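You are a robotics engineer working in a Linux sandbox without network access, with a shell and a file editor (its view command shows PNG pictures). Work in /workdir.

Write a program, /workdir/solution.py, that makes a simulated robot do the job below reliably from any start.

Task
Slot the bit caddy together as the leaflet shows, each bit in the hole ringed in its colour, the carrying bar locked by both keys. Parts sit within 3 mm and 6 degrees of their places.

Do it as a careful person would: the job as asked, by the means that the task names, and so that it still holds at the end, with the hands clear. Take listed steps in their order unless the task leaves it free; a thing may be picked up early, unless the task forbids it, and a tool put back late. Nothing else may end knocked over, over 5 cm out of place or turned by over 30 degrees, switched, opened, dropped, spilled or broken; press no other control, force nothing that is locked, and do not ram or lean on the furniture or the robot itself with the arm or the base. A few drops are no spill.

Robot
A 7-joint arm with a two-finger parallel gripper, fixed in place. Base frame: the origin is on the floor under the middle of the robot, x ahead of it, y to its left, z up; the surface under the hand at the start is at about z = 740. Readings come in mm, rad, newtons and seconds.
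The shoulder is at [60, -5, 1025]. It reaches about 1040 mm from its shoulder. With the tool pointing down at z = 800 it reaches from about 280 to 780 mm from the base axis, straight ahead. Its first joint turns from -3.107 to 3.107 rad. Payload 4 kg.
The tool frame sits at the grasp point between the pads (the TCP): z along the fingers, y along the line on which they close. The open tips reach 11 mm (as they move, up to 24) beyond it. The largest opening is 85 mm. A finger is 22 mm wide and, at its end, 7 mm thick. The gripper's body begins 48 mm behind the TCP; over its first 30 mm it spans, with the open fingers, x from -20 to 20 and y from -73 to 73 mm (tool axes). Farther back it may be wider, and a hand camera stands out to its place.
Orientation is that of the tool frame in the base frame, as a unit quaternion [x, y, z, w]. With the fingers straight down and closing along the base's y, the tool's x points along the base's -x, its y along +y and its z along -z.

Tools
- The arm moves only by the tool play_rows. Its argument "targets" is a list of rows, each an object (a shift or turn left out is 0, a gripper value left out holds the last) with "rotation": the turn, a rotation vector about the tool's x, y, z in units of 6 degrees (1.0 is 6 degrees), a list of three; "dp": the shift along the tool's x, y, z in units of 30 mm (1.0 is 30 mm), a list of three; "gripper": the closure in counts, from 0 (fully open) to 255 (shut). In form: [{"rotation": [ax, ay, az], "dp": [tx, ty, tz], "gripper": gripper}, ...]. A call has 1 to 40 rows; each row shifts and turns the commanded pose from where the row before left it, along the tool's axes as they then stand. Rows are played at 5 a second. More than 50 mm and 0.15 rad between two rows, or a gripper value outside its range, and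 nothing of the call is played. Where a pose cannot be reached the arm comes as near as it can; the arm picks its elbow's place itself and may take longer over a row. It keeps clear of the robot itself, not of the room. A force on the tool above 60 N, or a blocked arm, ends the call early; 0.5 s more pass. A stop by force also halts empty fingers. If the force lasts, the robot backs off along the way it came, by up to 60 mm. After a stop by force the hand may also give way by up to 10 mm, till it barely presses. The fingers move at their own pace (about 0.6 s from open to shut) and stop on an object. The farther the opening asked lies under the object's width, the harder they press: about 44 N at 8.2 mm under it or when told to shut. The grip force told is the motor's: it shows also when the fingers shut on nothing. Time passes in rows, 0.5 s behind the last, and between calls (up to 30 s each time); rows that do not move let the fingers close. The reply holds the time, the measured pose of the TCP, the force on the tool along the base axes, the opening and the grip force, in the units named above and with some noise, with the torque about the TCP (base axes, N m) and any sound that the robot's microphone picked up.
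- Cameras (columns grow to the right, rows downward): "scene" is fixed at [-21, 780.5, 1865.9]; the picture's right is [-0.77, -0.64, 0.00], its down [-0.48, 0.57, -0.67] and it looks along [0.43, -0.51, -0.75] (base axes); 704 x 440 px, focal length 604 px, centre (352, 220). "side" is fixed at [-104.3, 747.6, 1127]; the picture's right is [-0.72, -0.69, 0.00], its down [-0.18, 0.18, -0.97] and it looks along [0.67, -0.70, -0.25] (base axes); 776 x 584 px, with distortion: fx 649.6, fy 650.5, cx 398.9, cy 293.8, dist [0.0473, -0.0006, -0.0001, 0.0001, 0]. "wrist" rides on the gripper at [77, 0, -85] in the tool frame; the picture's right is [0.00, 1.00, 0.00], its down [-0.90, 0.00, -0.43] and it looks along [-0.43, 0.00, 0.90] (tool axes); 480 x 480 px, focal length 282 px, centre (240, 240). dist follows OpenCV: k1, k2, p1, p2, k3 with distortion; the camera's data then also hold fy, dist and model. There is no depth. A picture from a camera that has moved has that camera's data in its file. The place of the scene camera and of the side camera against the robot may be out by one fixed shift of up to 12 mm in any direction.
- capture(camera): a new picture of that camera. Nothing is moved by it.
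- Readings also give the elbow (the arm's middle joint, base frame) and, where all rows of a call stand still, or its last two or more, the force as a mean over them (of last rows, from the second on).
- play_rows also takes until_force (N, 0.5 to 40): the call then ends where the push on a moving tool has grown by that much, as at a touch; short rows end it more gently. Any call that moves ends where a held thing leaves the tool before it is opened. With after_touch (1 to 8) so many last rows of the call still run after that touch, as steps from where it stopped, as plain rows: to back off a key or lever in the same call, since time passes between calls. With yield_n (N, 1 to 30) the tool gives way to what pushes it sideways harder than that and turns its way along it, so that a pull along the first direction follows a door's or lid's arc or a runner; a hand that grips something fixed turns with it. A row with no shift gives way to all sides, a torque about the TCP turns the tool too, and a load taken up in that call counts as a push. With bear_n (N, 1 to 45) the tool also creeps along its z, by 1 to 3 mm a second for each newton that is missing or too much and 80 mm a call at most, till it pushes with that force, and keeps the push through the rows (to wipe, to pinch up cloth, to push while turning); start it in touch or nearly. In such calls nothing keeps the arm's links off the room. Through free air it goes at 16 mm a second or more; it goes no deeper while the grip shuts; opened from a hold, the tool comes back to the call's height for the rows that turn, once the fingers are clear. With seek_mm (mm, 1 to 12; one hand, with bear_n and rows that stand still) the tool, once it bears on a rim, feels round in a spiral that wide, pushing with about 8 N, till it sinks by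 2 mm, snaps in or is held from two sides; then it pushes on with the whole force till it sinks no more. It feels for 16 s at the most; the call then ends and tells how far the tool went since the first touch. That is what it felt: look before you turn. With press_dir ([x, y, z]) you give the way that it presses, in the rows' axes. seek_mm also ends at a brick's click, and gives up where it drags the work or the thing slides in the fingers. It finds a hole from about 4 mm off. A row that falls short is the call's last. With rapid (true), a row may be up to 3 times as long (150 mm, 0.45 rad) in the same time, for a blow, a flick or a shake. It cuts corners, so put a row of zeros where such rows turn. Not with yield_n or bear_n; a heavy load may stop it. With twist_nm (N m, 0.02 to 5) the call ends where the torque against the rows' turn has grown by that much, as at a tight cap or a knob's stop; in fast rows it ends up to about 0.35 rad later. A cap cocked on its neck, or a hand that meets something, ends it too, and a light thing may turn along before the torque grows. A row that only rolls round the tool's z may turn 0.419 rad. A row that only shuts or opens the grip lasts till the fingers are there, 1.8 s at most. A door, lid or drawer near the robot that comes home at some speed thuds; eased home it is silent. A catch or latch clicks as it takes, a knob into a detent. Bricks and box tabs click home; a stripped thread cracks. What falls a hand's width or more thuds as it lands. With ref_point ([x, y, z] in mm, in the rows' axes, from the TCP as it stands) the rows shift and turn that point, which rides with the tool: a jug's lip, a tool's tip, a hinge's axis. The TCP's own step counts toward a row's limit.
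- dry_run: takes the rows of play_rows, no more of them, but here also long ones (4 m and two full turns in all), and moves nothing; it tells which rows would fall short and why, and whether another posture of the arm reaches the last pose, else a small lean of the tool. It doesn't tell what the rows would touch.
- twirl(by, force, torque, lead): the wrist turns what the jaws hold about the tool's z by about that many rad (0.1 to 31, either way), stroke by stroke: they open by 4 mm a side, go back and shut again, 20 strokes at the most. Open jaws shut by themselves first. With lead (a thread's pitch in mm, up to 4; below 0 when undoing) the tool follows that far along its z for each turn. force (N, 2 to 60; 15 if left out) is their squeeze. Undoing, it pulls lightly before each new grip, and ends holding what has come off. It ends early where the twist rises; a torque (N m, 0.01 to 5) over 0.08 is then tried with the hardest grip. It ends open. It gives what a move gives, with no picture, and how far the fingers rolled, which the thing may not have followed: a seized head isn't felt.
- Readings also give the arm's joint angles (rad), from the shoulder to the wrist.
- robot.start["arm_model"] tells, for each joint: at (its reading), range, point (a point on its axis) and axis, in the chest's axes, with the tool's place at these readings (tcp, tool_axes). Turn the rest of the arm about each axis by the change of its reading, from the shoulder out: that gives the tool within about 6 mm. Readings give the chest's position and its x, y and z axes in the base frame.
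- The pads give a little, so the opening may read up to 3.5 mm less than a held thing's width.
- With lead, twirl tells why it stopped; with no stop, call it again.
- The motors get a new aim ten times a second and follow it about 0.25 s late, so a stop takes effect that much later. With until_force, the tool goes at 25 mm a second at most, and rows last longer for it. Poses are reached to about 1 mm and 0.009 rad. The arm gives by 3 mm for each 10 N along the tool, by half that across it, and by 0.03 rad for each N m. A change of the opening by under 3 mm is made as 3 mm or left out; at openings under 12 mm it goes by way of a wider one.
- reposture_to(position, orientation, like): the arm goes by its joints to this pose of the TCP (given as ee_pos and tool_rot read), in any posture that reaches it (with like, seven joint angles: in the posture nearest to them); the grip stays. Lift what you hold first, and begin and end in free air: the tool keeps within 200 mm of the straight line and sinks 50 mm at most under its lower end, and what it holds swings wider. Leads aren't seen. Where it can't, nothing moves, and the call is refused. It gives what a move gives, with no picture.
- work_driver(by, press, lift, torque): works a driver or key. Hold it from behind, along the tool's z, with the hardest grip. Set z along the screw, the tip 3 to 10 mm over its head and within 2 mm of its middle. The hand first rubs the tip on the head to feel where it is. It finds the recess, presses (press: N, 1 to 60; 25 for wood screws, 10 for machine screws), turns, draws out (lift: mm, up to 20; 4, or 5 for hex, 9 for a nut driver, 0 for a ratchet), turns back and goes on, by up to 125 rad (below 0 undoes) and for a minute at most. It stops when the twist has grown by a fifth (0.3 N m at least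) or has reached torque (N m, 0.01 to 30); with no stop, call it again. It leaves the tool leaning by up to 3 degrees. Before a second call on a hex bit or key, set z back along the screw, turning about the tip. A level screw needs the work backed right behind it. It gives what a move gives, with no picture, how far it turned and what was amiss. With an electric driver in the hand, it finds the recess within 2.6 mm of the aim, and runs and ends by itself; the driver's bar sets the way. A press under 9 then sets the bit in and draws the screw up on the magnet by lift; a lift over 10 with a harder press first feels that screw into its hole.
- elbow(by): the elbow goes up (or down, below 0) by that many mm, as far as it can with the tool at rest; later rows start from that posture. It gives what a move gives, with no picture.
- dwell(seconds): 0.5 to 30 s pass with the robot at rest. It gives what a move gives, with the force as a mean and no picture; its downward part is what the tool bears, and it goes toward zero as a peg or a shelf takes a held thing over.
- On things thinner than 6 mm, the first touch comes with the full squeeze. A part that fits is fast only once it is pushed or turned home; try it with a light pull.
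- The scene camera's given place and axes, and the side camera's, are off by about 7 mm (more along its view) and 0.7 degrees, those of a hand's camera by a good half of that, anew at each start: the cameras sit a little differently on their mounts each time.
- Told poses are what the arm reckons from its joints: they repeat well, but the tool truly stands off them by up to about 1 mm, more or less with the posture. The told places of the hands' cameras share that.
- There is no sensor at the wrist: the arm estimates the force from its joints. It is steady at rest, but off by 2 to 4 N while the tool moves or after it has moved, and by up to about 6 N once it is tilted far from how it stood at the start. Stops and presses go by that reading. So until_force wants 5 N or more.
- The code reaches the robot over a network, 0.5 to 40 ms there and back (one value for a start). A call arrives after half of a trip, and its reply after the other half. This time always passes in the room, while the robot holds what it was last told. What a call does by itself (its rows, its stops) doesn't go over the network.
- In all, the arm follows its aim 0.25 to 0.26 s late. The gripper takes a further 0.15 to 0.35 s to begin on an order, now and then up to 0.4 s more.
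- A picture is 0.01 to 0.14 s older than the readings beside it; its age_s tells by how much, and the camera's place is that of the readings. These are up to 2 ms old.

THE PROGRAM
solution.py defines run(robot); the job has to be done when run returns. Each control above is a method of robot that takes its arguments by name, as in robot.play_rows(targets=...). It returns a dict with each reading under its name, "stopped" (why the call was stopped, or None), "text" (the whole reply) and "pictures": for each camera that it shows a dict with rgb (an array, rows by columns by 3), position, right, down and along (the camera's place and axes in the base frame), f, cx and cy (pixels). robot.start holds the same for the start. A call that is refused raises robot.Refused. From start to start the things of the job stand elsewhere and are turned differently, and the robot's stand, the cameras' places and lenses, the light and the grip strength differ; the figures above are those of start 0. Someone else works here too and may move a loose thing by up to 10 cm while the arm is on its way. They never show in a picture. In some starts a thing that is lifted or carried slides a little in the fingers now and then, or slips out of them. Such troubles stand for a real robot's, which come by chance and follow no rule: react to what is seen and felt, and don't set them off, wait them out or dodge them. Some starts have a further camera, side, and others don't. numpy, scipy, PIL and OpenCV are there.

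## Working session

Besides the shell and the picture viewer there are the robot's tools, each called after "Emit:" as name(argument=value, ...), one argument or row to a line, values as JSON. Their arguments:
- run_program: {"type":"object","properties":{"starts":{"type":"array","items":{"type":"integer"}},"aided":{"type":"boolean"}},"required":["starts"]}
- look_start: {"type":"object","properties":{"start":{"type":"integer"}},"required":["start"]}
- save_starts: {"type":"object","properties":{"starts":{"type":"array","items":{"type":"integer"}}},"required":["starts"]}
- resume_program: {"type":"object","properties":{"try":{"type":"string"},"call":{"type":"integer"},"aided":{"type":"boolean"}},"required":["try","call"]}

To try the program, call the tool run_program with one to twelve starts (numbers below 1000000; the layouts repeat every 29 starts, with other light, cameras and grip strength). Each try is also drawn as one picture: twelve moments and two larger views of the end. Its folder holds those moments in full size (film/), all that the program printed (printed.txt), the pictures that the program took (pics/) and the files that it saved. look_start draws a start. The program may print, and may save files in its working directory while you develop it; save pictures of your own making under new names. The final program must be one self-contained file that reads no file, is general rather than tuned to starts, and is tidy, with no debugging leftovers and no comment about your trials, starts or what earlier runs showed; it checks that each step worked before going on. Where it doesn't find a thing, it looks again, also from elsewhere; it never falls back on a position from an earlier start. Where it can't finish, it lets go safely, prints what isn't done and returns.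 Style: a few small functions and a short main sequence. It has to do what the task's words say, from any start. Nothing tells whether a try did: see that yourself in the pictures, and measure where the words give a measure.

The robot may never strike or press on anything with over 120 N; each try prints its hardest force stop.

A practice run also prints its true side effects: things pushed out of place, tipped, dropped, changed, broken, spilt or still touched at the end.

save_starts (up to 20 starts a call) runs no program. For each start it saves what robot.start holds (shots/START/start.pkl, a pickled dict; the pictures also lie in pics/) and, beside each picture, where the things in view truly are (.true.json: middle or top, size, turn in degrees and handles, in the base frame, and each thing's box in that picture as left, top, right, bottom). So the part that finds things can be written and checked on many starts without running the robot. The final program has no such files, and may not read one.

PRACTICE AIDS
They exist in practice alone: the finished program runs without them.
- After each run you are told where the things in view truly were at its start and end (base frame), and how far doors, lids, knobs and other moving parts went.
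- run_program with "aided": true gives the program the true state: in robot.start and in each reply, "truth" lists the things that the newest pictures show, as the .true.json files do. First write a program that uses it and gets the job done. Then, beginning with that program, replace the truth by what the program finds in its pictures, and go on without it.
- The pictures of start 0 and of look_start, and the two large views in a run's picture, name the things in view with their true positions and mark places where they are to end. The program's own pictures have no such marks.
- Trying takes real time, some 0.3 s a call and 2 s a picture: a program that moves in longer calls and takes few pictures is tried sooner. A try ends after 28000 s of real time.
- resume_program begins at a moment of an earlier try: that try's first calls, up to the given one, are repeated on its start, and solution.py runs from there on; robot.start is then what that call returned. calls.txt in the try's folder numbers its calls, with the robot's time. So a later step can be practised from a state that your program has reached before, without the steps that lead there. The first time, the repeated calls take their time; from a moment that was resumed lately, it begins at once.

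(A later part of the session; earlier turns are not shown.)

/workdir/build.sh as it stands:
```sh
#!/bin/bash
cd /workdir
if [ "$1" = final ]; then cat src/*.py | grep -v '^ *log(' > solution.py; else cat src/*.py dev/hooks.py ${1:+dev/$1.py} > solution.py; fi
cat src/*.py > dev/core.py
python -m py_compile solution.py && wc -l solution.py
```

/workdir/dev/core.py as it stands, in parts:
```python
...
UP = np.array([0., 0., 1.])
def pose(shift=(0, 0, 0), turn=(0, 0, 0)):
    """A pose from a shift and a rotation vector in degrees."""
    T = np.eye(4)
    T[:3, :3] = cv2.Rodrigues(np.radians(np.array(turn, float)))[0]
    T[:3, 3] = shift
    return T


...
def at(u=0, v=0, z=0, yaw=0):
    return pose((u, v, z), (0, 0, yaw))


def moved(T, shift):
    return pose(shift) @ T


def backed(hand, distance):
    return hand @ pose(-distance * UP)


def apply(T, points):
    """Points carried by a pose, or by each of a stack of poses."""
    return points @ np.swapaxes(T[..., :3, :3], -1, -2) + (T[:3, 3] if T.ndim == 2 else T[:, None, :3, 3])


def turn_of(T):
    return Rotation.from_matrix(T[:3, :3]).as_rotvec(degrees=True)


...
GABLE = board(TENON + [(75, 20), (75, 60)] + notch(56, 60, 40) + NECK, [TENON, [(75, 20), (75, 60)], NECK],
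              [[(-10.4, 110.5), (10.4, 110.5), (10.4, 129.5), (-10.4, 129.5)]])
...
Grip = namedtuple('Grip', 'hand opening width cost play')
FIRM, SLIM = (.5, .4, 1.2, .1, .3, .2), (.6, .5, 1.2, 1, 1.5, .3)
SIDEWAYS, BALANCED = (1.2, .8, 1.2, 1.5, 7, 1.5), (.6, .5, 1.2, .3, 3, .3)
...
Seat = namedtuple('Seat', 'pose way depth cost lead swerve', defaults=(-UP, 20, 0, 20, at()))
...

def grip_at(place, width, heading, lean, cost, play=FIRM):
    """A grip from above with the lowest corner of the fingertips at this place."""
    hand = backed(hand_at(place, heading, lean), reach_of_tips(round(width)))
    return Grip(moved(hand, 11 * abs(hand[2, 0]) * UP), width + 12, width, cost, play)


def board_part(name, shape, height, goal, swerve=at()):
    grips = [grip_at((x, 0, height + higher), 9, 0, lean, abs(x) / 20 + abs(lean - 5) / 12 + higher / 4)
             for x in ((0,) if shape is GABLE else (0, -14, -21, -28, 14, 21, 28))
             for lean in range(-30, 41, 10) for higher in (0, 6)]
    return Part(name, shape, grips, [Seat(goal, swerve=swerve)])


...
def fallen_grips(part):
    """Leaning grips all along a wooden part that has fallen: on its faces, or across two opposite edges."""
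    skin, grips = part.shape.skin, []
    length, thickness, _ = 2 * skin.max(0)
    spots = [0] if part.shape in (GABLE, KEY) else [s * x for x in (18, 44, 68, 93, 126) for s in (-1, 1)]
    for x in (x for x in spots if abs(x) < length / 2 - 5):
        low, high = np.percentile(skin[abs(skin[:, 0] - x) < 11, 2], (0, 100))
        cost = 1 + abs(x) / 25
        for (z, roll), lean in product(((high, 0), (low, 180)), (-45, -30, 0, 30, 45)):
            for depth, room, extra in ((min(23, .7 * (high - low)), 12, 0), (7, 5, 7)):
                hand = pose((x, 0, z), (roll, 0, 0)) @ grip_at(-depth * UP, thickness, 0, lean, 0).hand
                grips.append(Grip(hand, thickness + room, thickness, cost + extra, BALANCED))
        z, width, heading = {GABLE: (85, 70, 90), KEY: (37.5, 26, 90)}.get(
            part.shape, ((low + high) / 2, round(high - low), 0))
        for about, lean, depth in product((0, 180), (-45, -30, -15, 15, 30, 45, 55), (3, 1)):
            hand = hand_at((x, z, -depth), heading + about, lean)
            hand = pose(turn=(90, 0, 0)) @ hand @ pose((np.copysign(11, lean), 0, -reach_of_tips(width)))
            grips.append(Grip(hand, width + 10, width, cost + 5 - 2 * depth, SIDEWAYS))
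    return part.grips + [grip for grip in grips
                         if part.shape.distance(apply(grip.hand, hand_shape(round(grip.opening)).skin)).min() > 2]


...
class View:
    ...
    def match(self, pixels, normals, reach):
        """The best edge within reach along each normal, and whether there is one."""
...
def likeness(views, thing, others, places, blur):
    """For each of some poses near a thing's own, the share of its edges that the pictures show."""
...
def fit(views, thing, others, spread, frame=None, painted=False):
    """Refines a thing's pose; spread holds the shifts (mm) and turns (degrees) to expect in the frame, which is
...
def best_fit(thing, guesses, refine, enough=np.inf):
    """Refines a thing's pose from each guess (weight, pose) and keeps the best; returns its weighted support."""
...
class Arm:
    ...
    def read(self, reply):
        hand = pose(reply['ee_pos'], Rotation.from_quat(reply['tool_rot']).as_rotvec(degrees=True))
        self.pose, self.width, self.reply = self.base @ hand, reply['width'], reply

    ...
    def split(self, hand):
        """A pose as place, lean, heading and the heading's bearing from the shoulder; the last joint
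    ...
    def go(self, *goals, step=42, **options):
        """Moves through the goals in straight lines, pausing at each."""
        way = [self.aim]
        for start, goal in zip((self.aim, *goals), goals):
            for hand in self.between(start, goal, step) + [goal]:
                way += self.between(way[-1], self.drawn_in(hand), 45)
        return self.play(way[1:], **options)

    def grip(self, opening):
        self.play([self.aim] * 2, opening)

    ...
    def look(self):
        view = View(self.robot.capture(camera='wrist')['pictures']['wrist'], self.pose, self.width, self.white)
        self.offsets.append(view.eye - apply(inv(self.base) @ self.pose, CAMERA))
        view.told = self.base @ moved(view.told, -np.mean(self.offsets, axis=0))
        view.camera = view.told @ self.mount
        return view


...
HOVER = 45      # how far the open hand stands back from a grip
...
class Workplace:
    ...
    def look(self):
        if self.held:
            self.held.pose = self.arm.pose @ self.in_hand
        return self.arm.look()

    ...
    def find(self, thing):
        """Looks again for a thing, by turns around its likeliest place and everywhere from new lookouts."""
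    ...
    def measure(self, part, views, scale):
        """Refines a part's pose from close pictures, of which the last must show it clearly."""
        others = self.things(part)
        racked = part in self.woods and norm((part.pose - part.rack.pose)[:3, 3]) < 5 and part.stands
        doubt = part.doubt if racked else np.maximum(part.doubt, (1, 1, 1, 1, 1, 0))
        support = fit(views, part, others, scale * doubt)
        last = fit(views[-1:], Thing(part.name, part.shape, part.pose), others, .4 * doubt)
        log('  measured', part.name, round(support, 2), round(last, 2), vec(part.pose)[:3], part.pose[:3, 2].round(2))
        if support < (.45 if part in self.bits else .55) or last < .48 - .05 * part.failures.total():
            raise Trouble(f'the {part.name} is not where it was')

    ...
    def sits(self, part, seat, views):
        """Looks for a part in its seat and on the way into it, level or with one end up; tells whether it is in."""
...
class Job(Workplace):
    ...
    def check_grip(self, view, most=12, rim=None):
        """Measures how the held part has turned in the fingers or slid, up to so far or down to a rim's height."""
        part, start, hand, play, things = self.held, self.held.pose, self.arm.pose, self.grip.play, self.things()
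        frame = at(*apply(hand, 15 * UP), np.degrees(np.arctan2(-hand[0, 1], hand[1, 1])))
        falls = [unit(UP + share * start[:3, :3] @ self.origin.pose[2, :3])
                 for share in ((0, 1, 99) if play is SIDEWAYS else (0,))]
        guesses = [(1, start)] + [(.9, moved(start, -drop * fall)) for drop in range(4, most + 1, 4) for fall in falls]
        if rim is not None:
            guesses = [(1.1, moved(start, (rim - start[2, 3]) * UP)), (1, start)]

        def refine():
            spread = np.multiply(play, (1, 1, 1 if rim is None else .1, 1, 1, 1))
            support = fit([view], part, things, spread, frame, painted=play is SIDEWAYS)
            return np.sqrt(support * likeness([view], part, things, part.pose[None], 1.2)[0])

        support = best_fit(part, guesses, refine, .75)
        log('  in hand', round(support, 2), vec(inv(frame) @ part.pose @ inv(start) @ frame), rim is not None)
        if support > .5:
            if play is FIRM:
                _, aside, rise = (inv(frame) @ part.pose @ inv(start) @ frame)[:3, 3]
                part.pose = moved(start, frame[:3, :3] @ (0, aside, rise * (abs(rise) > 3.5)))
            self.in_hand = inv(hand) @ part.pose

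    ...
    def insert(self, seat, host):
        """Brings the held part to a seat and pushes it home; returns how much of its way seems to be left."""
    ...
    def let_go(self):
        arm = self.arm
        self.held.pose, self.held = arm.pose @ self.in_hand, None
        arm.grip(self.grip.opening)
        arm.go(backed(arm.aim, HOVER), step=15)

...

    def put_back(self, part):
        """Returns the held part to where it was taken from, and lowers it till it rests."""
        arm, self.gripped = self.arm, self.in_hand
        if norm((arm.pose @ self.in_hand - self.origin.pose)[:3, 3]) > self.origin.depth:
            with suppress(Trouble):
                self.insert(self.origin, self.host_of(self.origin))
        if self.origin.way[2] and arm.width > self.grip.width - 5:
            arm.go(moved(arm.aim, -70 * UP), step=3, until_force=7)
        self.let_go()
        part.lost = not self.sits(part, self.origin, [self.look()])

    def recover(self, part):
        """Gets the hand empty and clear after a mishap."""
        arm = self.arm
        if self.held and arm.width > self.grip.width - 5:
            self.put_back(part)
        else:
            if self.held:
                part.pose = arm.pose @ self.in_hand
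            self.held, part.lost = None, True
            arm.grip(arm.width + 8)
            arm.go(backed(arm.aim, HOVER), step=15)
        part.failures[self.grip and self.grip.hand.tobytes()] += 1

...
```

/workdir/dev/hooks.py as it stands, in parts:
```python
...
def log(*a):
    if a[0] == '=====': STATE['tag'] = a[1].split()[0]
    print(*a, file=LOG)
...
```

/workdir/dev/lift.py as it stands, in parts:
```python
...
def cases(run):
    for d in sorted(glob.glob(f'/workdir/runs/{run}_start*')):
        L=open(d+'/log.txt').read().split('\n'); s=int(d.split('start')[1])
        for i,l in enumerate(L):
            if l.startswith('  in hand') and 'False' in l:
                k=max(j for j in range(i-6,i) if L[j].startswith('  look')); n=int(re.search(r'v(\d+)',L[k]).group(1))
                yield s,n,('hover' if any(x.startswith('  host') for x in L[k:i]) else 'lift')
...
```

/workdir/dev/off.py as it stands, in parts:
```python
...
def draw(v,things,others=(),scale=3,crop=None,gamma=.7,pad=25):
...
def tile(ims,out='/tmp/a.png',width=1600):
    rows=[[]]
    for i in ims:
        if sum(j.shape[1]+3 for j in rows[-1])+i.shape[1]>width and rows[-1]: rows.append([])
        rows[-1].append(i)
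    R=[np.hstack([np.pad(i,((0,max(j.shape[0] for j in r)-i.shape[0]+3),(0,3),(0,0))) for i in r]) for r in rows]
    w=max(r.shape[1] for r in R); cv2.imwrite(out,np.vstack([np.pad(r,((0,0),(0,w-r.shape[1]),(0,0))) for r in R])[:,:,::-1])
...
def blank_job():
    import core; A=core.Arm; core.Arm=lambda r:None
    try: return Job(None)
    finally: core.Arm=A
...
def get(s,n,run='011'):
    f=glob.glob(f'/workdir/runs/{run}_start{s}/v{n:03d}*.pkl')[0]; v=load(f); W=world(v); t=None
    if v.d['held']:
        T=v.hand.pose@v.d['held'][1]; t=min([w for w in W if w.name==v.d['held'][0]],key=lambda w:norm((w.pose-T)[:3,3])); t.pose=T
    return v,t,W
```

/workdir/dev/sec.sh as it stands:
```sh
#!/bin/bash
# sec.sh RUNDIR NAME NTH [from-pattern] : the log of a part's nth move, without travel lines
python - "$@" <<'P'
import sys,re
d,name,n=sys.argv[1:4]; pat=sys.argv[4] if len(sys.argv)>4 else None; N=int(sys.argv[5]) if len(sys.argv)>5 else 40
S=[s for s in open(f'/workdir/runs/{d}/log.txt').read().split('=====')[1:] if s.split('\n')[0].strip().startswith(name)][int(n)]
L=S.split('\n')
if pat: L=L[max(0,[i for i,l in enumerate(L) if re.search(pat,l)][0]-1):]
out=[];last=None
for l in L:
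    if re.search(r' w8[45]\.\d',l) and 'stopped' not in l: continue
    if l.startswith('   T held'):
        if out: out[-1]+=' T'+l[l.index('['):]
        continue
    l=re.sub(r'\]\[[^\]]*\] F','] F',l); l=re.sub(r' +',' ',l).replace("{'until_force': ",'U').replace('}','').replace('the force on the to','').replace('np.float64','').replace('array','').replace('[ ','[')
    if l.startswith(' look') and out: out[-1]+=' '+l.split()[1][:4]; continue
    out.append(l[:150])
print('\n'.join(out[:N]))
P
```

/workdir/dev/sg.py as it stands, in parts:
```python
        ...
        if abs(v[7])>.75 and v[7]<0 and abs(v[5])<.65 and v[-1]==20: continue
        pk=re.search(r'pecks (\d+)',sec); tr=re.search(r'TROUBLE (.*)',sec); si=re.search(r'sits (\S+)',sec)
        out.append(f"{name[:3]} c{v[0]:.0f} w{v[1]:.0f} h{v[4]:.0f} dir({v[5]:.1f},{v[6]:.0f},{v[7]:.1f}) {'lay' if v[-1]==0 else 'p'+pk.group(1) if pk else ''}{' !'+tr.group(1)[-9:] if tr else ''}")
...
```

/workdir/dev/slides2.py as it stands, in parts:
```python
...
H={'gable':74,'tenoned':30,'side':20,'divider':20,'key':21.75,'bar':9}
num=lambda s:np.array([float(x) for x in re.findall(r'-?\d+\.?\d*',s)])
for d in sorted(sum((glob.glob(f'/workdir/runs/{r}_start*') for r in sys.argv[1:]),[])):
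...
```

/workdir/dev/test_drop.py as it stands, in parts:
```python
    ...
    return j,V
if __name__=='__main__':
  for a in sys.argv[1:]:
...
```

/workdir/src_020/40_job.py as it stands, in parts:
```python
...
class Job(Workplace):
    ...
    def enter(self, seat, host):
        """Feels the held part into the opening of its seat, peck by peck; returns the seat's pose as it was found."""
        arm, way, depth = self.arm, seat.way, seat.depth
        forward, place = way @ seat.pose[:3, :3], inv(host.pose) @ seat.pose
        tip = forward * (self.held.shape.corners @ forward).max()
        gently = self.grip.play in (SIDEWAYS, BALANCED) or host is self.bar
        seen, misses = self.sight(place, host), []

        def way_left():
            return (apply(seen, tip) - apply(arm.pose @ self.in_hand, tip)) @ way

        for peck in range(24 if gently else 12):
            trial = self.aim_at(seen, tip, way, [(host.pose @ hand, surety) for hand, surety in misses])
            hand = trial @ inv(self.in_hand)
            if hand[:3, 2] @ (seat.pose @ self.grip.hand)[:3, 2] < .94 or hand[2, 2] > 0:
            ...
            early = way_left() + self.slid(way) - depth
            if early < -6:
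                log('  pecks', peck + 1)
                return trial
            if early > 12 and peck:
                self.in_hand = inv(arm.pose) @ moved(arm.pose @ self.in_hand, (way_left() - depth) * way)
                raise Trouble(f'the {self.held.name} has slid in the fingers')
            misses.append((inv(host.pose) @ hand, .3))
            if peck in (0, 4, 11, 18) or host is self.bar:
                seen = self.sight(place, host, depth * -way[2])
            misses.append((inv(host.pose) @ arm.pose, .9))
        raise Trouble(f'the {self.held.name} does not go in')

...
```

```bash
cd /workdir; cat dev/test_held.py | head -30; cat > dev/_v.py <<'E'
from off import *
import re
def sights(run,name):
    for d in sorted(glob.glob(f'/workdir/runs/{run}_*')):
        s=int(d.split('start')[1])
        for sec in open(d+'/log.txt').read().split('=====')[1:]:
            if not sec.strip().startswith(name): continue
            L=sec.split('\n'); T0=None; pk=re.findall(r'pecks (\d+)',sec); end=sec.find('TROUBLE')
            for i,l in enumerate(L):
                if l.startswith('TROUBLE'): break
                if l.startswith('   T held'):
                    t=np.array(list(map(float,re.findall(r'-?\d+\.?\d*',l[l.index('['):])))); T0=t if T0 is None else T0
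                if l.startswith('  look'): n=int(l.split()[1][1:4])
                if l.startswith('  in hand') and T0 is not None: yield s,n,t-T0*(1,1,1,0),'host' in L[i-1],'True' in l or 'None' not in l and 'False' not in l,(pk[0] if end<0 and pk else 'X')
def est(v,t,W,pitch,rounds=1):
    hand=v.hand.pose; start=t.pose.copy(); frame=at(*apply(hand,15*UP),np.degrees(np.arctan2(-hand[0,1],hand[1,1])))
    guesses=[(1,start)]+[(.9,moved(start,-d*UP)) for d in (4,8,12)]
    def refine():
        sp=fit([v],t,W,(.5,.4,1.2,.1,pitch,.2),frame); return np.sqrt(sp*likeness([v],t,W,t.pose[None],1.2)[0])
    sp=best_fit(t,guesses,refine,.75); D=inv(frame)@t.pose@inv(start)@frame; tip=(frame[:3,:3].T@(t.pose-start)[:3,3]); t.pose=start
    return sp,tip[0],tip[2],turn_of(D)[1]
if __name__=='__main__':
  for run in sys.argv[2:]:
    for s,n,T,host,rim,pk in sights(run,sys.argv[1]):
        if not host: continue
        v,t,W=get(s,n,run)
        print(s,n,'rim' if rim else '   ',pk,T.round(1),*['| %.2f x%.1f z%.1f p%.1f'%est(v,t,W,p) for p in (.3,1.5,4)],flush=True)
E
cp dev/_v.py dev/test_pitch.py; cd dev; OMP_NUM_THREADS=1 python test_pitch.py gable 020
```

```text
import sys; sys.path.insert(0,'/workdir/dev')
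from off import *
def centre(t): return (t.shape.corners.min(0)+t.shape.corners.max(0))/2
def in_hand(v,t,W):
    hand=v.hand.pose; start=t.pose; res=[]
    bit=t.name in BITS
    spread=(.5,.4,1.2,1,2 if start[2,2]>.99 and hand[2,2]<-.9 else 5,.3) if bit else (.5,.4,1.2,.1,.3,.2)
    for slide in range(0,21,4):
        t.pose=moved(start,-slide*UP)
        s=fit([v],t,W,spread,hand@pose(12*UP)); res.append((s-.04*(slide>0),s,t.pose))
    _,s,t.pose=max(res,key=lambda r:r[0]); return s,[round(r[1],2) for r in res]
for s in sys.argv[2:]:
    line=s+':'
    for f in sorted(glob.glob(f'runs/011_start{s}/v*.pkl')):
        d=pickle.load(open(f,'rb'))
        if not d['held'] or not d['truth']: continue
        n=d['held'][0]
        if n in('bar','key') or (n in BITS)!=(sys.argv[1]=='bits'): continue
        v,t,W=get(int(s),int(f.split('/')[-1][1:4])); c0=apply(t.pose,centre(t)); T0=t.pose
        L=[(apply(d['base'],np.array(x['centre'],float)),x) for x in d['truth'] if (n if n in BITS else n.split()[-1]) in x['name']]
        if not L: continue
        p,x=min(L,key=lambda x:norm(x[0]-c0)); R=d['hand'][:3,:3]
        if norm(p-c0)>40: continue
        sup,al=in_hand(v,t,W); c=apply(t.pose,centre(t)); tilt=np.degrees(np.arccos(t.pose[2,2]))
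        line+=f" {f.split('/')[-1][1:8]} {sup:.2f} z{((p-c0)@R)[2]:.0f}/{((c-c0)@R)[2]:.1f}"+(f" t{x['tilt']-tilt:.0f}" if abs(x['tilt']-tilt)>1.5 else '')+(f" x{((p-c)@R)[0]:.0f}" if abs(((p-c)@R)[0])>1.8 else '')+' |'
    print(line)
351 68     1 [-1.1 -0.4 -0.5  0. ] | 0.73 x-0.2 z0.3 p0.0 | 0.75 x-0.5 z0.1 p0.3 | 0.75 x0.1 z0.1 p-0.2
351 75     1 [-0.3  0.1 -0.3  0. ] | 0.77 x-0.8 z-1.0 p0.1 | 0.78 x-1.1 z0.7 p0.5 | 0.75 x-0.9 z-1.5 p0.2
355 73     1 [ 0.6  0.1 -0.1  1. ] | 0.76 x-0.6 z-0.0 p0.1 | 0.77 x-0.7 z-0.2 p0.2 | 0.77 x-0.7 z-0.3 p0.3
355 80     1 [-0.3 -0.3  0.3  1. ] | 0.81 x-0.4 z0.9 p0.2 | 0.81 x-0.5 z0.8 p0.3 | 0.81 x-0.6 z0.8 p0.3
358 31     1 [0.1 0.  0.3 0. ] | 0.71 x0.7 z0.0 p-0.1 | 0.71 x0.8 z0.2 p-0.2 | 0.70 x0.9 z0.3 p-0.3
358 38     1 [-0.4  0.2  0.3  0. ] | 0.75 x0.6 z0.3 p-0.1 | 0.75 x0.7 z0.4 p-0.2 | 0.75 x0.6 z0.3 p-0.1
364 59     5 [ 0.1 -0.9  0.3  0. ] | 0.68 x-0.3 z0.6 p0.1 | 0.69 x-0.4 z0.4 p0.2 | 0.66 x2.0 z-0.7 p-1.3
364 60 rim 5 [ 0.3 -0.4 -0.2  0. ] | 0.66 x-0.5 z0.3 p0.2 | 0.66 x2.0 z0.6 p-1.0 | 0.67 x2.0 z0.6 p-1.0
364 67     1 [ 0.5 -0.1 -0.5  0. ] | 0.71 x1.5 z-0.1 p-0.4 | 0.70 x-1.0 z0.1 p0.6 | 0.74 x-1.4 z-0.3 p1.1
365 87     1 [0.2 0.1 0.  0. ] | 0.72 x-0.8 z0.2 p0.2 | 0.72 x-1.0 z0.2 p0.3 | 0.72 x-1.0 z0.1 p0.3
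365 94     1 [-0.1 -0.2  0.5  0. ] | 0.73 x-0.7 z0.4 p0.2 | 0.74 x-0.8 z0.2 p0.3 | 0.75 x-0.9 z0.2 p0.5
366 39     2 [-0.5  1.2  0.4  0. ] | 0.74 x0.4 z-1.0 p-0.1 | 0.73 x1.0 z-0.7 p-0.4 | 0.73 x1.0 z-0.7 p-0.4
366 40 rim 2 [-0.1  1.  -0.2  0. ] | 0.71 x0.1 z-1.3 p-0.0 | 0.70 x0.1 z-1.3 p-0.1 | 0.70 x0.3 z-1.1 p-0.2
366 47     1 [ 0.2 -0.2  0.1  0. ] | 0.79 x1.2 z0.4 p-0.1 | 0.77 x1.6 z0.7 p-0.5 | 0.77 x1.6 z0.8 p-0.5
367 67     1 [-0.4 -0.3  0.1  0. ] | 0.76 x0.3 z0.5 p0.0 | 0.77 x0.9 z0.5 p-0.2 | 0.76 x0.8 z-0.9 p-0.4
367 74     1 [-0.5 -0.5  0.4  0. ] | 0.69 x0.1 z-1.0 p-0.1 | 0.71 x1.4 z-0.4 p-0.8 | 0.77 x1.0 z0.8 p-0.2
368 48     1 [ 0.6 -0.2 -0.6  0. ] | 0.78 x-0.2 z0.8 p0.1 | 0.77 x-0.8 z0.8 p0.3 | 0.76 x-0.7 z0.8 p0.3
368 55     1 [ 0.2 -0.6 -0.3  0. ] | 0.74 x-0.3 z0.6 p0.1 | 0.73 x-0.4 z0.4 p0.3 | 0.73 x-0.5 z0.4 p0.3
369 47     1 [ 0.1 -0.1  0.8  0. ] | 0.72 x-0.1 z0.6 p0.1 | 0.73 x0.8 z1.0 p-0.6 | 0.72 x0.7 z-0.7 p-0.6
369 60     5 [0.6 0.6 3.7 2. ] | 0.69 x-1.7 z-2.1 p0.3 | 0.71 x-3.0 z-2.9 p1.5 | 0.72 x-3.1 z-2.9 p1.5
369 61 rim 5 [0.3 0.2 4.1 2. ] | 0.65 x-1.6 z-1.9 p0.6 | 0.66 x-2.1 z-2.3 p1.0 | 0.65 x-2.2 z-2.3 p1.1
370 48     X [-1.8  0.   4.6  1. ] | 0.68 x1.5 z-0.8 p-0.3 | 0.69 x3.3 z-1.4 p-1.9 | 0.71 x3.2 z-1.7 p-1.8
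370 49 rim X [-2.8 -0.4  4.   4. ] | 0.59 x1.8 z-12.0 p-0.5 | 0.64 x4.6 z-12.7 p-2.2 | 0.65 x8.6 z-1.2 p-4.2
370 50 rim X [-7.6  0.1  2.8 12. ] | 0.54 x-1.1 z-1.2 p0.3 | 0.52 x5.7 z-12.5 p-2.8 | 0.65 x23.5 z2.2 p-12.2
370 51 rim X [-8.9 -0.3  3.  14. ] | 0.49 x0.9 z0.7 p-0.2 | 0.50 x1.4 z-13.8 p-0.9 | 0.62 x24.9 z1.4 p-13.1
370 63     X [-0.5  0.5  5.   1. ] | 0.67 x-0.2 z-1.6 p-0.0 | 0.68 x-0.2 z-1.7 p-0.1 | 0.68 x-0.2 z-1.6 p-0.1
370 64 rim X [-1.3  0.1  5.7  3. ] | 0.67 x0.0 z-0.2 p-0.3 | 0.67 x0.1 z0.0 p-0.4 | 0.70 x2.9 z-0.2 p-1.5
370 65 rim X [-4.6  0.2  4.6  7. ] | 0.58 x1.3 z-1.7 p-0.6 | 0.64 x1.5 z-1.2 p-1.0 | 0.64 x1.6 z-1.2 p-1.0
370 66 rim X [-7.6  0.6  3.2 14. ] | 0.52 x-1.9 z-0.3 p0.3 | 0.47 x-2.1 z-0.3 p0.8 | 0.61 x22.8 z3.7 p-11.4
370 74     X [0.5 0.1 0.7 2. ] | 0.33 x0.7 z-0.1 p-0.0 | 0.38 x1.7 z-9.5 p-0.8 | 0.46 x32.9 z-7.9 p-15.0
370 75 rim X [-0.2  0.2  0.2  3. ] | 0.38 x-0.0 z-11.8 p0.0 | 0.38 x-2.8 z-13.6 p1.2 | 0.46 x20.6 z-1.9 p-10.0
370 76 rim X [-0.5  0.2 -0.2  3. ] | 0.30 x0.1 z0.2 p-0.1 | 0.39 x1.7 z-12.7 p-0.7 | 0.43 x19.9 z-2.0 p-9.7
370 77 rim X [-1.  -0.4 -0.7  4. ] | 0.38 x-0.8 z-9.4 p0.2 | 0.42 x6.1 z-9.0 p-3.3 | 0.51 x28.3 z3.8 p-14.5
370 91     1 [-0.3  0.5  0.2  0. ] | 0.75 x-0.5 z0.7 p0.1 | 0.76 x-0.6 z0.7 p0.1 | 0.75 x-0.6 z0.7 p0.1
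370 97     1 [-0.8 -0.5 -0.2  0. ] | 0.70 x-1.2 z1.0 p0.4 | 0.71 x-1.4 z0.7 p0.6 | 0.70 x-1.4 z0.7 p0.7
```

```bash
cd /workdir; dev/sec.sh 020_start370 gable 1 'TROUBLE' 22 | cut -c1-130; dev/sec.sh 020_start370 gable 2 'plan' 12;  dev/sec.sh 020_start370 gable 2 'TROUBLE' 40 | tail -9; cat > dev/_v.py <<'E'
from off import *
ims=[]
for n in (72,73,74):
    v,t,W=get(370,n,'020'); t=t or min([w for w in W if w.name=='gable'],key=lambda w:-w.pose[1,3]); ims.append(draw(v,[t],W,scale=2,pad=50))
tile(ims,width=1500)
E
cd dev; python _v.py
```

```text
TROUBLE the gable does not go in
 577.9 n32 [-81.3 425.9 150.5] e[0.7 0.2 -0.9] F[1. -0. -0.] w8.8 q[1. 1. 0.5 0.7 -0.4 1.5 -0.7]  T[-7.  -0.2 54.1] 14
 579.8 n7 [-81.3 426.6 135.7] e[0.7 0.9 -0.7] F[1. -0. 0.] w8.8 U15  T[-6.9  0.5 54.3] 14 v067 T[-6.9  0.5 54.3] 14
 host 1.0 [0.03 0.22 -0.12]
 in hand 0.47 [-0.61 0.1 -9.97 -0.1 0.1 0.18] False
 581.4 n2 [-81.3 426.6 135.6] e[0.6 0.6 -0.1] F[1. -0. -0.] w8.8  T[-6.9  0.5 54.2] 14
 585.1 n16 [-81.2 425.8 109.4] e[0.7 -0.2 3.1] F[-0. 0. 7.] w8.8 U12  T[-7.  -0.4 55. ] 14
 pecks 1
 586.7 n4 [-81.4 426.5 109.5] e[0.5 0.5 12.2] F[0. 0. 2.] w8.8 U12 stopped in row 4: o  T[-7.8  0.3 54.1] 14
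 left 8.2
 588.0 n25 [-81.5 426.5 109.5] e[0.4 0.5 73.2] F[1. 1. 2.] w8.8 U7 stopped in row 4: o  T[-7.7  0.3 54.1] 14
 589.3 n2 [-81.5 426.4 109.5] e[0.4 0.4 3.2] F[1. 1. 1.] w20.4 
 T NEW gable end [-108. 426. 50.] 0.0 0
 590.9 n5 [-80.9 426.5 154.5] e[0.9 0.5 3.2] F[1. -0. 0.] w20.4  v068
 sits 0.87 [0.52 0.69 -0.57 0.24 0.48 -0.03]

 gable
 plan 1.4 w 9 [-8.38 0. 126.77] [0.34 0. -0.94] src [-88. 425. 103. 0. -19. -0. 52.] dst [-8. -112. 107. 0. -20. 0. -3.] 20
 592.1 n2 [-80.7 426.3 176.3] e[1.1 0.3 2.9] F[1. -0. 1.] w20.4  v069 v070 v071
 measured gable 0.58 0.62 [-83.72 426.64 -25.65] [-0.03 -0.01 1. ]
 plan 1.3 w 9 [-8.38 0. 126.77] [0.34 0. -0.94] src [-95. 426. 101. 0. -21. -1. 53.] dst [-8. -112. 107. 0. -20. 0. -3.] 20
 603.7 n2 [-111.9 465.3 174.8] e[0.5 0. 0.8] F[-1. -0. 2.] w20.4 
 605.4 n6 [-111.1 425.9 144. ] e[0.8 0.1 1.3] F[0. 1. 2.] w20.4  v072
 measured gable 0.6 0.7 [-83.3 427.07 -26.15] [-0.03 -0.01 1. ]
 609.2 n13 [-91.2 427.5 100.9] e[0.5 0.2 0.3] F[-0. -0. 2.] w20.4 U8 
 610.3 n2 [-91.2 427.1 100.7] e[0.5 -0.2 0.1] F[-0. -2. 2.] w9.2 
 611.8 n5 [-91.6 427.8 133. ] e[0.1 0.5 0.4] F[-0. 0. 0.] w9.2  T[-33.1   0.2  41.9] 0 v073 T[-33.1   0.2  41.9] 0
 in hand 0.45 [0.57 0.07 -32.36 -0.01 -0.3 -0.19] False
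 712.0 n4 [-89.6 425.9 100.8] e[0.7 0.2 4.2] F[1. -3. 8.] w9.2 U12 
 left 0.2
 713.2 n25 [-89.8 425.8 100.9] e[0.5 0.1 74.3] F[1. -1. 2.] w9.2 U7 stopped in row 3: o 
 714.5 n2 [-90. 427.2 101.1] e[-0.2 1.4 0.2] F[1. 0. 2.] w21.2 
 716.1 n5 [-105.5 426.1 143. ] e[-0.5 0.4 -0.3] F[1. 1. 0.] w21.2  v081
 sits 0.74 [-1.42 0.94 4.38 0.6 3.58 -0.52]
 718.4 n2 [-105.7 426.3 160.6] e[-0.7 0.6 -0.2] F[0. 1. 1.] w21.2  v082 v083 v084 v085
 spot gable 0.82 (([-109.77, 425.7 , -24.43]), ([-0., 0., 1.]), (-0.24))
```

View /tmp/a.png

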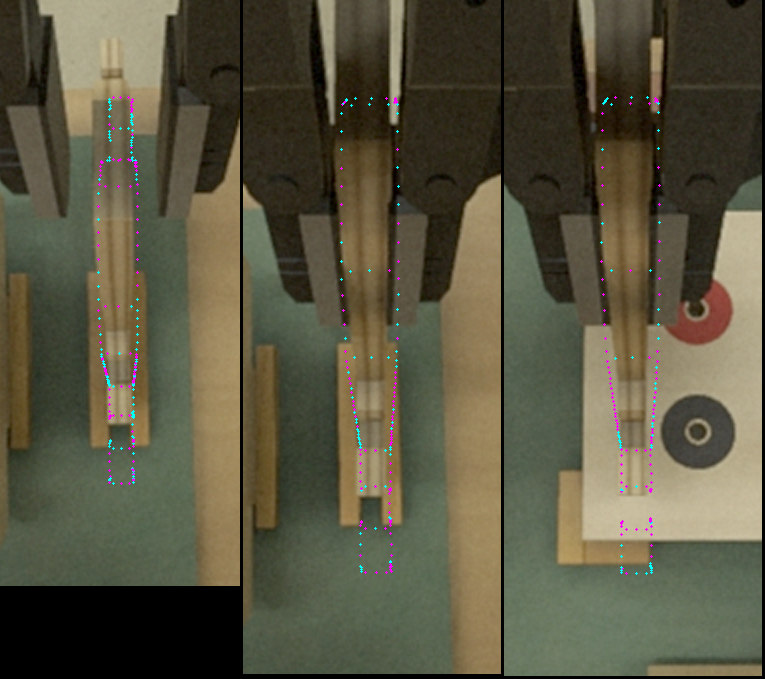

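```bash
cd /workdir; cat > dev/_e.py <<'E'
import sys; sys.path.insert(0,'/workdir/dev'); from sub import sub
sub('15_parts.py',"FIRM, SLIM = (.5, .4, 1.2, .1, .3, .2), (.6, .5, 1.2, 1, 1.5, .3)","FIRM, TALL, SLIM = (.5, .4, 1.2, .1, .3, .2), (.5, .4, 1.2, .1, 1.5, .2), (.6, .5, 1.2, 1, 1.5, .3)",
'''def board_part(name, shape, height, goal, swerve=at()):
    grips = [grip_at((x, 0, height + higher), 9, 0, lean, abs(x) / 20 + abs(lean - 5) / 12 + higher / 4)
             for x in ((0,) if shape is GABLE else (0, -14, -21, -28, 14, 21, 28))
             for lean in range(-30, 41, 10) for higher in (0, 6)]
''','''def board_part(name, shape, height, goal, swerve=at()):
    spots, play = ((0,), TALL) if shape is GABLE else ((0, -14, -21, -28, 14, 21, 28), FIRM)
    grips = [grip_at((x, 0, height + higher), 9, 0, lean, abs(x) / 20 + abs(lean - 5) / 12 + higher / 4, play)
             for x, lean, higher in product(spots, range(-30, 41, 10), (0, 6))]
''',"def grip_at(place, width, heading, lean, cost, play=FIRM):","def grip_at(place, width, heading, lean, cost=0, play=FIRM):",
"grip_at(-depth * UP, thickness, 0, lean, 0).hand","grip_at(-depth * UP, thickness, 0, lean).hand")
sub('40_job.py','''            guesses = [(1.1, moved(start, (rim - start[2, 3]) * UP)), (1, start)]
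''','''            guesses = [(1.1, moved(start, (rim - start[2, 3]) * UP)), (1, start)]
        if play is TALL:
            guesses += [(.95, frame @ pose(turn=(0, tilt, 0)) @ inv(frame) @ guesses[0][1]) for tilt in (3, -3, 7, -7)]
''','''            if play is FIRM:
                _, aside, rise = (inv(frame) @ part.pose @ inv(start) @ frame)[:3, 3]
''','''            _, aside, rise = (inv(frame) @ part.pose @ inv(start) @ frame)[:3, 3]
            if play in (FIRM, TALL) and abs((part.pose - start)[:3, 3] @ frame[:3, 0]) < 2.2:
''','''        self.let_go()
        part.lost = not self.sits(part, self.origin, [self.look()])

    def recover(self, part):
        """Gets the hand empty and clear after a mishap."""
        arm = self.arm
        if self.held and arm.width > self.grip.width - 5:
            self.put_back(part)
        else:
            if self.held:
                part.pose = arm.pose @ self.in_hand
            self.held, part.lost = None, True
            arm.grip(arm.width + 8)
            arm.go(backed(arm.aim, HOVER), step=15)
''','''        self.let_go()

    def recover(self, part):
        """Gets the hand empty and clear after a mishap; the part has to be found anew."""
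        arm = self.arm
        if self.held and arm.width > self.grip.width - 5:
            self.put_back()
        else:
            if self.held:
                part.pose = arm.pose @ self.in_hand
            self.held = None
            arm.grip(arm.width + 8)
            arm.go(backed(arm.aim, HOVER), step=15)
        part.lost = True
''',"def put_back(self, part):","def put_back(self):",
'''        if support < (.45 if part in self.bits else .55) or last < .48 - .05 * part.failures.total():
''','''        lenience = min(.04 * part.failures.total(), .15)
        if support + lenience < (.5 if part in self.bits else .72) or last + lenience < .48:
''')
E
python dev/_e.py; ./build.sh t3; cat runs/020_*/log.txt runs/017_*/log.txt runs/019_*/log.txt| grep '^  measured' | python -c "
import sys,re,collections
D=collections.defaultdict(list)
for l in sys.stdin:
    m=re.match(r'\s*measured ([a-z ]+) ([\d.]+) ([\d.]+)',l)
    if m: D[m[1]].append(float(m[2]))
for k,v in D.items(): print(k,len(v),sorted(v)[:12])
"
cat > dev/_v.py <<'E'
from test_pitch import *
import core
core.vec=vec; LL=[]; core.log=lambda *a: LL.append(a)
class A: pass
for run in sys.argv[1:]:
    small=[]
    for s,n,T,host,rim,pk in sights(run,'gable'):
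        v,t,W=get(s,n,run); j=blank_job(); j.arm=A(); j.arm.pose=v.hand.pose; j.held=t; j.things=lambda:W; j.grip=j.parts[0].grips[0]; j.origin=Seat(at()); j.in_hand=inv(v.hand.pose)@t.pose; start=t.pose
        j.check_grip(v,12 if host else 32,0 if rim else None); T2=v.hand.pose@j.in_hand; d=(T2-start)[:3,3]; tilt=np.degrees(np.arccos(T2[2,2]))
        if abs(d[0])>1 or abs(d[2])>2 or T[3]>1 or T[2]>2.5: print(s,n,'rim' if rim else 'host' if host else 'lift',pk,T.round(1),'%.2f'%LL[-1][1],d.round(1),'tilt %.1f'%tilt,flush=True)
        else: small.append(1)
    print(run,len(small),'quiet')
E
cd dev; (OMP_NUM_THREADS=1 python _v.py 020 > /tmp/1.txt 2>&1 &  OMP_NUM_THREADS=1 python _v.py 016 017 > /tmp/2.txt 2>&1; wait); cat /tmp/1.txt /tmp/2.txt
```

```text
1683 solution.py
purple 72 [0.67, 0.75, 0.77, 0.77, 0.77, 0.78, 0.78, 0.78, 0.79, 0.81, 0.81, 0.82]
blue 93 [0.31, 0.45, 0.45, 0.65, 0.66, 0.68, 0.68, 0.69, 0.7, 0.71, 0.71, 0.72]
green 94 [0.62, 0.63, 0.68, 0.7, 0.71, 0.72, 0.73, 0.76, 0.76, 0.76, 0.76, 0.77]
black 82 [0.64, 0.67, 0.68, 0.68, 0.7, 0.7, 0.7, 0.73, 0.73, 0.73, 0.75, 0.75]
gable 128 [0.58, 0.6, 0.74, 0.77, 0.77, 0.77, 0.78, 0.78, 0.79, 0.79, 0.8, 0.81]
tenoned rail 50 [0.81, 0.81, 0.85, 0.87, 0.89, 0.89, 0.89, 0.9, 0.9, 0.9, 0.9, 0.9]
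side rail 116 [0.77, 0.77, 0.79, 0.81, 0.84, 0.84, 0.84, 0.85, 0.85, 0.85, 0.85, 0.85]
divider 168 [0.33, 0.43, 0.52, 0.68, 0.75, 0.81, 0.82, 0.83, 0.83, 0.83, 0.86, 0.86]
red 34 [0.81, 0.82, 0.82, 0.84, 0.84, 0.85, 0.86, 0.86, 0.87, 0.87, 0.87, 0.87]
orange 34 [0.81, 0.84, 0.84, 0.85, 0.85, 0.85, 0.85, 0.87, 0.88, 0.88, 0.88, 0.89]
yellow 34 [0.85, 0.85, 0.88, 0.89, 0.89, 0.9, 0.9, 0.9, 0.91, 0.91, 0.91, 0.91]
white 34 [0.86, 0.87, 0.87, 0.87, 0.88, 0.88, 0.89, 0.89, 0.9, 0.9, 0.9, 0.91]
bar 78 [0.82, 0.82, 0.88, 0.88, 0.88, 0.89, 0.89, 0.89, 0.89, 0.9, 0.9, 0.9]
key 70 [0.77, 0.78, 0.78, 0.79, 0.8, 0.82, 0.82, 0.83, 0.84, 0.84, 0.84, 0.85]
369 60 host 5 [0.6 0.6 3.7 2. ] 0.71 [ 3.  -0.8 -2.9] tilt 1.5
369 61 rim 5 [0.3 0.2 4.1 2. ] 0.72 [ 2.2 -0.3 -2.4] tilt 0.8
370 48 host X [-1.8  0.   4.6  1. ] 0.69 [-3.3 -1.1 -1.4] tilt 2.0
370 49 rim X [-2.8 -0.4  4.   4. ] 0.66 [-6.9 -1.  -2.1] tilt 3.2
370 50 rim X [-7.6  0.1  2.8 12. ] 0.61 [-19.4  -1.    1.3] tilt 9.6
370 51 rim X [-8.9 -0.3  3.  14. ] 0.62 [-24.3  -0.2   1.9] tilt 12.8
370 63 host X [-0.5  0.5  5.   1. ] 0.68 [ 0.  -0.9  0. ] tilt 0.4
370 64 rim X [-1.3  0.1  5.7  3. ] 0.75 [ 0.  -0.8  0. ] tilt 0.3
370 65 rim X [-4.6  0.2  4.6  7. ] 0.62 [ 0.  -0.8 -0. ] tilt 0.3
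370 66 rim X [-7.6  0.6  3.2 14. ] 0.57 [-23.1  -0.8   7.4] tilt 12.5
370 73 lift X [0. 0. 0. 0.] 0.54 [-21.3  -0.2   1.7] tilt 9.1
370 74 host X [0.5 0.1 0.7 2. ] 0.41 [0. 0. 0.] tilt 0.1
370 75 rim X [-0.2  0.2  0.2  3. ] 0.41 [ 0. -0.  0.] tilt 0.3
370 76 rim X [-0.5  0.2 -0.2  3. ] 0.42 [0. 0. 0.] tilt 0.3
370 77 rim X [-1.  -0.4 -0.7  4. ] 0.40 [-0.  0. -0.] tilt 0.3
020 42 quiet
301 45 rim X [-3.2 -0.2  5.1  3. ] 0.75 [-7.7  0.6 -3.6] tilt 3.7
301 46 rim X [-8.4 -0.2  4.4 11. ] 0.57 [-22.5   0.6   0.7] tilt 10.8
301 47 rim X [-9.6  0.5  4.  14. ] 0.61 [-26.3   0.2   0.8] tilt 13.2
301 48 rim X [-9.7  0.3  3.2 14. ] 0.62 [-26.7   0.5   0.9] tilt 13.9
016 23 quiet
314 54 lift X [0. 0. 0. 1.] 0.69 [ -9.1  -0.3 -31.9] tilt 3.6
314 55 host X [-3.7  0.3 -2.2  3. ] 0.42 [0. 0. 0.] tilt 0.2
314 56 rim X [-5.8  0.3 -2.3  5. ] 0.63 [-21.1  -0.6 -28.8] tilt 8.4
314 57 rim X [-13.4   0.3  -7.4  12. ] 0.43 [0. 0. 0.] tilt 0.3
314 58 rim X [-24.8   0.7 -18.8  26. ] 0.35 [ 0.  0. -0.] tilt 0.4
318 69 host 1 [-0.3 -0.4 -0.1  0. ] 0.63 [-2.6 -0.1 -0.3] tilt 1.1
017 38 quiet
```

```bash
cd /workdir; cat > dev/_e.py <<'E'
import sys; sys.path.insert(0,'/workdir/dev'); from sub import sub
sub('40_job.py','''            guesses += [(.95, frame @ pose(turn=(0, tilt, 0)) @ inv(frame) @ guesses[0][1]) for tilt in (3, -3, 7, -7)]
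''','''            guesses += [(.95, frame @ pose(turn=(0, tilt, 0)) @ inv(frame) @ place)
                        for _, place in guesses[:2] for tilt in (3, -3, 7, -7)]
''','''        gently = self.grip.play in (SIDEWAYS, BALANCED) or host is self.bar
''','''        yields = self.grip.play is TALL or host is self.bar
        gently = self.grip.play in (SIDEWAYS, BALANCED) or yields
''',"            if peck in (0, 4, 11, 18) or host is self.bar:","            if peck in (0, 4, 11, 18) or yields:")
E
python dev/_e.py; ./build.sh t3; cd dev; sed -i 's/^        v,t,W=get(s,n,run); j=blank/        if s not in (370,301,369,314): continue\n        v,t,W=get(s,n,run); j=blank/' _v.py;  (OMP_NUM_THREADS=1 python _v.py 020 > /tmp/1.txt 2>&1 &  OMP_NUM_THREADS=1 python _v.py 016 017 > /tmp/2.txt 2>&1; wait); cat /tmp/1.txt /tmp/2.txt; cat > _v2.py <<'E'
from off import *
ims=[]
for n in (62,63,64,65):
    v,t,W=get(370,n,'020'); ims.append(draw(v,[t],W,scale=2,pad=20,gamma=.6))
tile(ims,width=1500)
E
python _v2.py
```

```text
1685 solution.py
369 60 host 5 [0.6 0.6 3.7 2. ] 0.71 [ 3.  -0.8 -2.9] tilt 1.5
369 61 rim 5 [0.3 0.2 4.1 2. ] 0.72 [ 2.2 -0.3 -2.4] tilt 0.8
370 48 host X [-1.8  0.   4.6  1. ] 0.69 [-3.3 -1.1 -1.4] tilt 2.0
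370 49 rim X [-2.8 -0.4  4.   4. ] 0.66 [-6.9 -1.  -2.1] tilt 3.2
370 50 rim X [-7.6  0.1  2.8 12. ] 0.61 [-19.4  -1.    1.3] tilt 9.6
370 51 rim X [-8.9 -0.3  3.  14. ] 0.62 [-24.3  -0.2   1.9] tilt 12.8
370 63 host X [-0.5  0.5  5.   1. ] 0.69 [ 0.  -0.9 -5. ] tilt 0.4
370 64 rim X [-1.3  0.1  5.7  3. ] 0.75 [ 0.  -0.8  0. ] tilt 0.3
370 65 rim X [-4.6  0.2  4.6  7. ] 0.63 [-13.4  -1.    0.7] tilt 6.6
370 66 rim X [-7.6  0.6  3.2 14. ] 0.58 [-22.3  -0.9   2.1] tilt 11.3
370 73 lift X [0. 0. 0. 0.] 0.54 [-21.3  -0.2   1.7] tilt 9.1
370 74 host X [0.5 0.1 0.7 2. ] 0.44 [0. 0. 0.] tilt 0.1
370 75 rim X [-0.2  0.2  0.2  3. ] 0.41 [ 0. -0.  0.] tilt 0.3
370 76 rim X [-0.5  0.2 -0.2  3. ] 0.42 [0. 0. 0.] tilt 0.3
370 77 rim X [-1.  -0.4 -0.7  4. ] 0.45 [-0.  0. -0.] tilt 0.3
020 8 quiet
301 45 rim X [-3.2 -0.2  5.1  3. ] 0.75 [-7.7  0.6 -3.6] tilt 3.7
301 46 rim X [-8.4 -0.2  4.4 11. ] 0.57 [-22.5   0.6   0.7] tilt 10.8
301 47 rim X [-9.6  0.5  4.  14. ] 0.61 [-26.3   0.2   0.8] tilt 13.2
301 48 rim X [-9.7  0.3  3.2 14. ] 0.62 [-26.7   0.5   0.9] tilt 13.9
016 3 quiet
314 54 lift X [0. 0. 0. 1.] 0.69 [ -9.1  -0.3 -31.9] tilt 3.6
314 55 host X [-3.7  0.3 -2.2  3. ] 0.44 [0. 0. 0.] tilt 0.2
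314 56 rim X [-5.8  0.3 -2.3  5. ] 0.63 [-21.1  -0.6 -28.8] tilt 8.4
314 57 rim X [-13.4   0.3  -7.4  12. ] 0.43 [0. 0. 0.] tilt 0.3
314 58 rim X [-24.8   0.7 -18.8  26. ] 0.35 [ 0.  0. -0.] tilt 0.4
017 0 quiet
```

View /tmp/a.png

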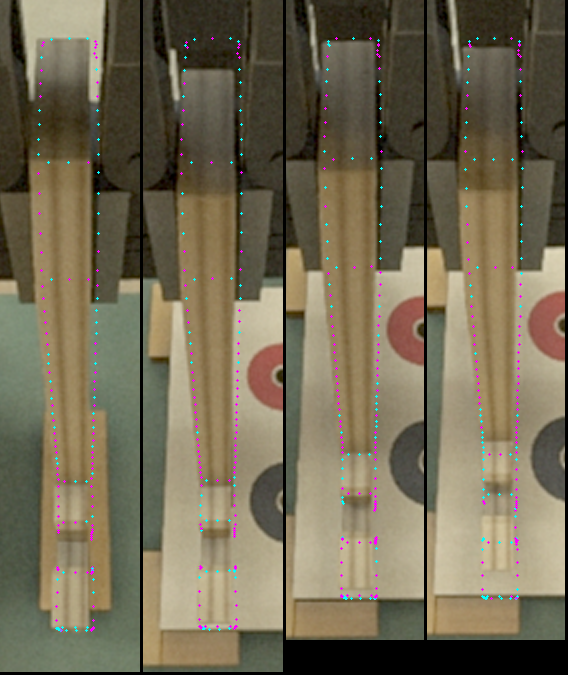

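```bash
cd /workdir/dev; cat > _v.py <<'E'
from test_pitch import *
import core
core.vec=vec; LL=[]; core.log=lambda *a: LL.append(a)
class A: pass
k=int(sys.argv[1]); P,Wy=GABLE.lines; c=abs(Wy[:,1])>.9; GABLE.lines=(np.vstack([P]+[P[c]]*k),np.vstack([Wy]+[Wy[c]]*k))
small=[]
for run in ('016','017','020'):
    for s,n,T,host,rim,pk in sights(run,'gable'):
        if not host or s==314 or (s==370 and 66<n<80) or T[3]>8: continue
        v,t,W=get(s,n,run); j=blank_job(); j.arm=A(); j.arm.pose=v.hand.pose; j.held=t; j.things=lambda:W; j.grip=j.parts[0].grips[0]; j.origin=Seat(at()); j.in_hand=inv(v.hand.pose)@t.pose; start=t.pose
        j.check_grip(v,12 if host else 32,0 if rim else None); T2=v.hand.pose@j.in_hand; d=(T2-start)[:3,3]; tilt=np.degrees(np.arccos(T2[2,2]))
        raw=LL[-1][2]; x=raw[0]-np.radians(raw[4])*111
        if abs(d[0])>1 or abs(d[2])>2 or T[3]>1 or T[2]>2.5: print(s,n,'rim' if rim else 'host' if host else 'lift',pk,T.round(1),'%.2f'%LL[-1][1],d.round(1),'tilt %.1f x %.1f'%(tilt,x),flush=True)
        else: small.append((x,LL[-1][1]))
print(len(small),'quiet',np.std(small,0).round(2),np.mean(small,0).round(2))
E
(OMP_NUM_THREADS=1 python _v.py 0 > /tmp/1.txt 2>&1 &  OMP_NUM_THREADS=1 python _v.py 3 > /tmp/2.txt 2>&1; wait); cat /tmp/1.txt /tmp/2.txt
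```

```text
301 45 rim X [-3.2 -0.2  5.1  3. ] 0.75 [-7.7  0.6 -3.6] tilt 3.7 x 7.7
318 69 host 1 [-0.3 -0.4 -0.1  0. ] 0.63 [-2.6 -0.1 -0.3] tilt 1.1 x 2.6
369 60 host 5 [0.6 0.6 3.7 2. ] 0.71 [ 3.  -0.8 -2.9] tilt 1.5 x -3.1
369 61 rim 5 [0.3 0.2 4.1 2. ] 0.72 [ 2.2 -0.3 -2.4] tilt 0.8 x -2.2
370 48 host X [-1.8  0.   4.6  1. ] 0.69 [-3.3 -1.1 -1.4] tilt 2.0 x 3.3
370 49 rim X [-2.8 -0.4  4.   4. ] 0.66 [-6.9 -1.  -2.1] tilt 3.2 x 6.9
370 63 host X [-0.5  0.5  5.   1. ] 0.69 [ 0.  -0.9 -5. ] tilt 0.4 x 0.0
370 64 rim X [-1.3  0.1  5.7  3. ] 0.75 [ 0.  -0.8  0. ] tilt 0.3 x 0.2
370 65 rim X [-4.6  0.2  4.6  7. ] 0.63 [-13.4  -1.    0.7] tilt 6.6 x 12.9
64 quiet [0.93 0.03] [0.27 0.74]
291 75 host 1 [ 0.2 -0.4  0.5  0. ] 0.62 [ 2.7 -0.6 -0.3] tilt 2.2 x -2.8
301 45 rim X [-3.2 -0.2  5.1  3. ] 0.60 [-6.7  0.6 -3.7] tilt 3.3 x 6.7
302 68 host 1 [-0.1  0.  -0.4  0. ] 0.66 [2.3 0.4 0.3] tilt 1.3 x -2.3
355 73 host 1 [ 0.6  0.1 -0.1  1. ] 0.70 [ 2.2 -0.6  0.1] tilt 1.0 x -2.2
369 60 host 5 [0.6 0.6 3.7 2. ] 0.68 [ 3.2 -0.8 -3.1] tilt 1.6 x -3.3
369 61 rim 5 [0.3 0.2 4.1 2. ] 0.72 [ 2.3 -0.3 -2.4] tilt 1.3 x -2.3
370 48 host X [-1.8  0.   4.6  1. ] 0.66 [-3.1 -1.1 -3.1] tilt 1.8 x 3.2
370 49 rim X [-2.8 -0.4  4.   4. ] 0.64 [-7.5 -0.9  0.3] tilt 4.4 x 7.5
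370 63 host X [-0.5  0.5  5.   1. ] 0.68 [ 0.  -0.9 -4.6] tilt 0.4 x 0.3
370 64 rim X [-1.3  0.1  5.7  3. ] 0.74 [ 0.  -0.8  0. ] tilt 0.3 x 0.2
370 65 rim X [-4.6  0.2  4.6  7. ] 0.58 [-12.5  -0.9   0.6] tilt 6.1 x 12.0
62 quiet [0.89 0.04] [-0.08  0.68]
```

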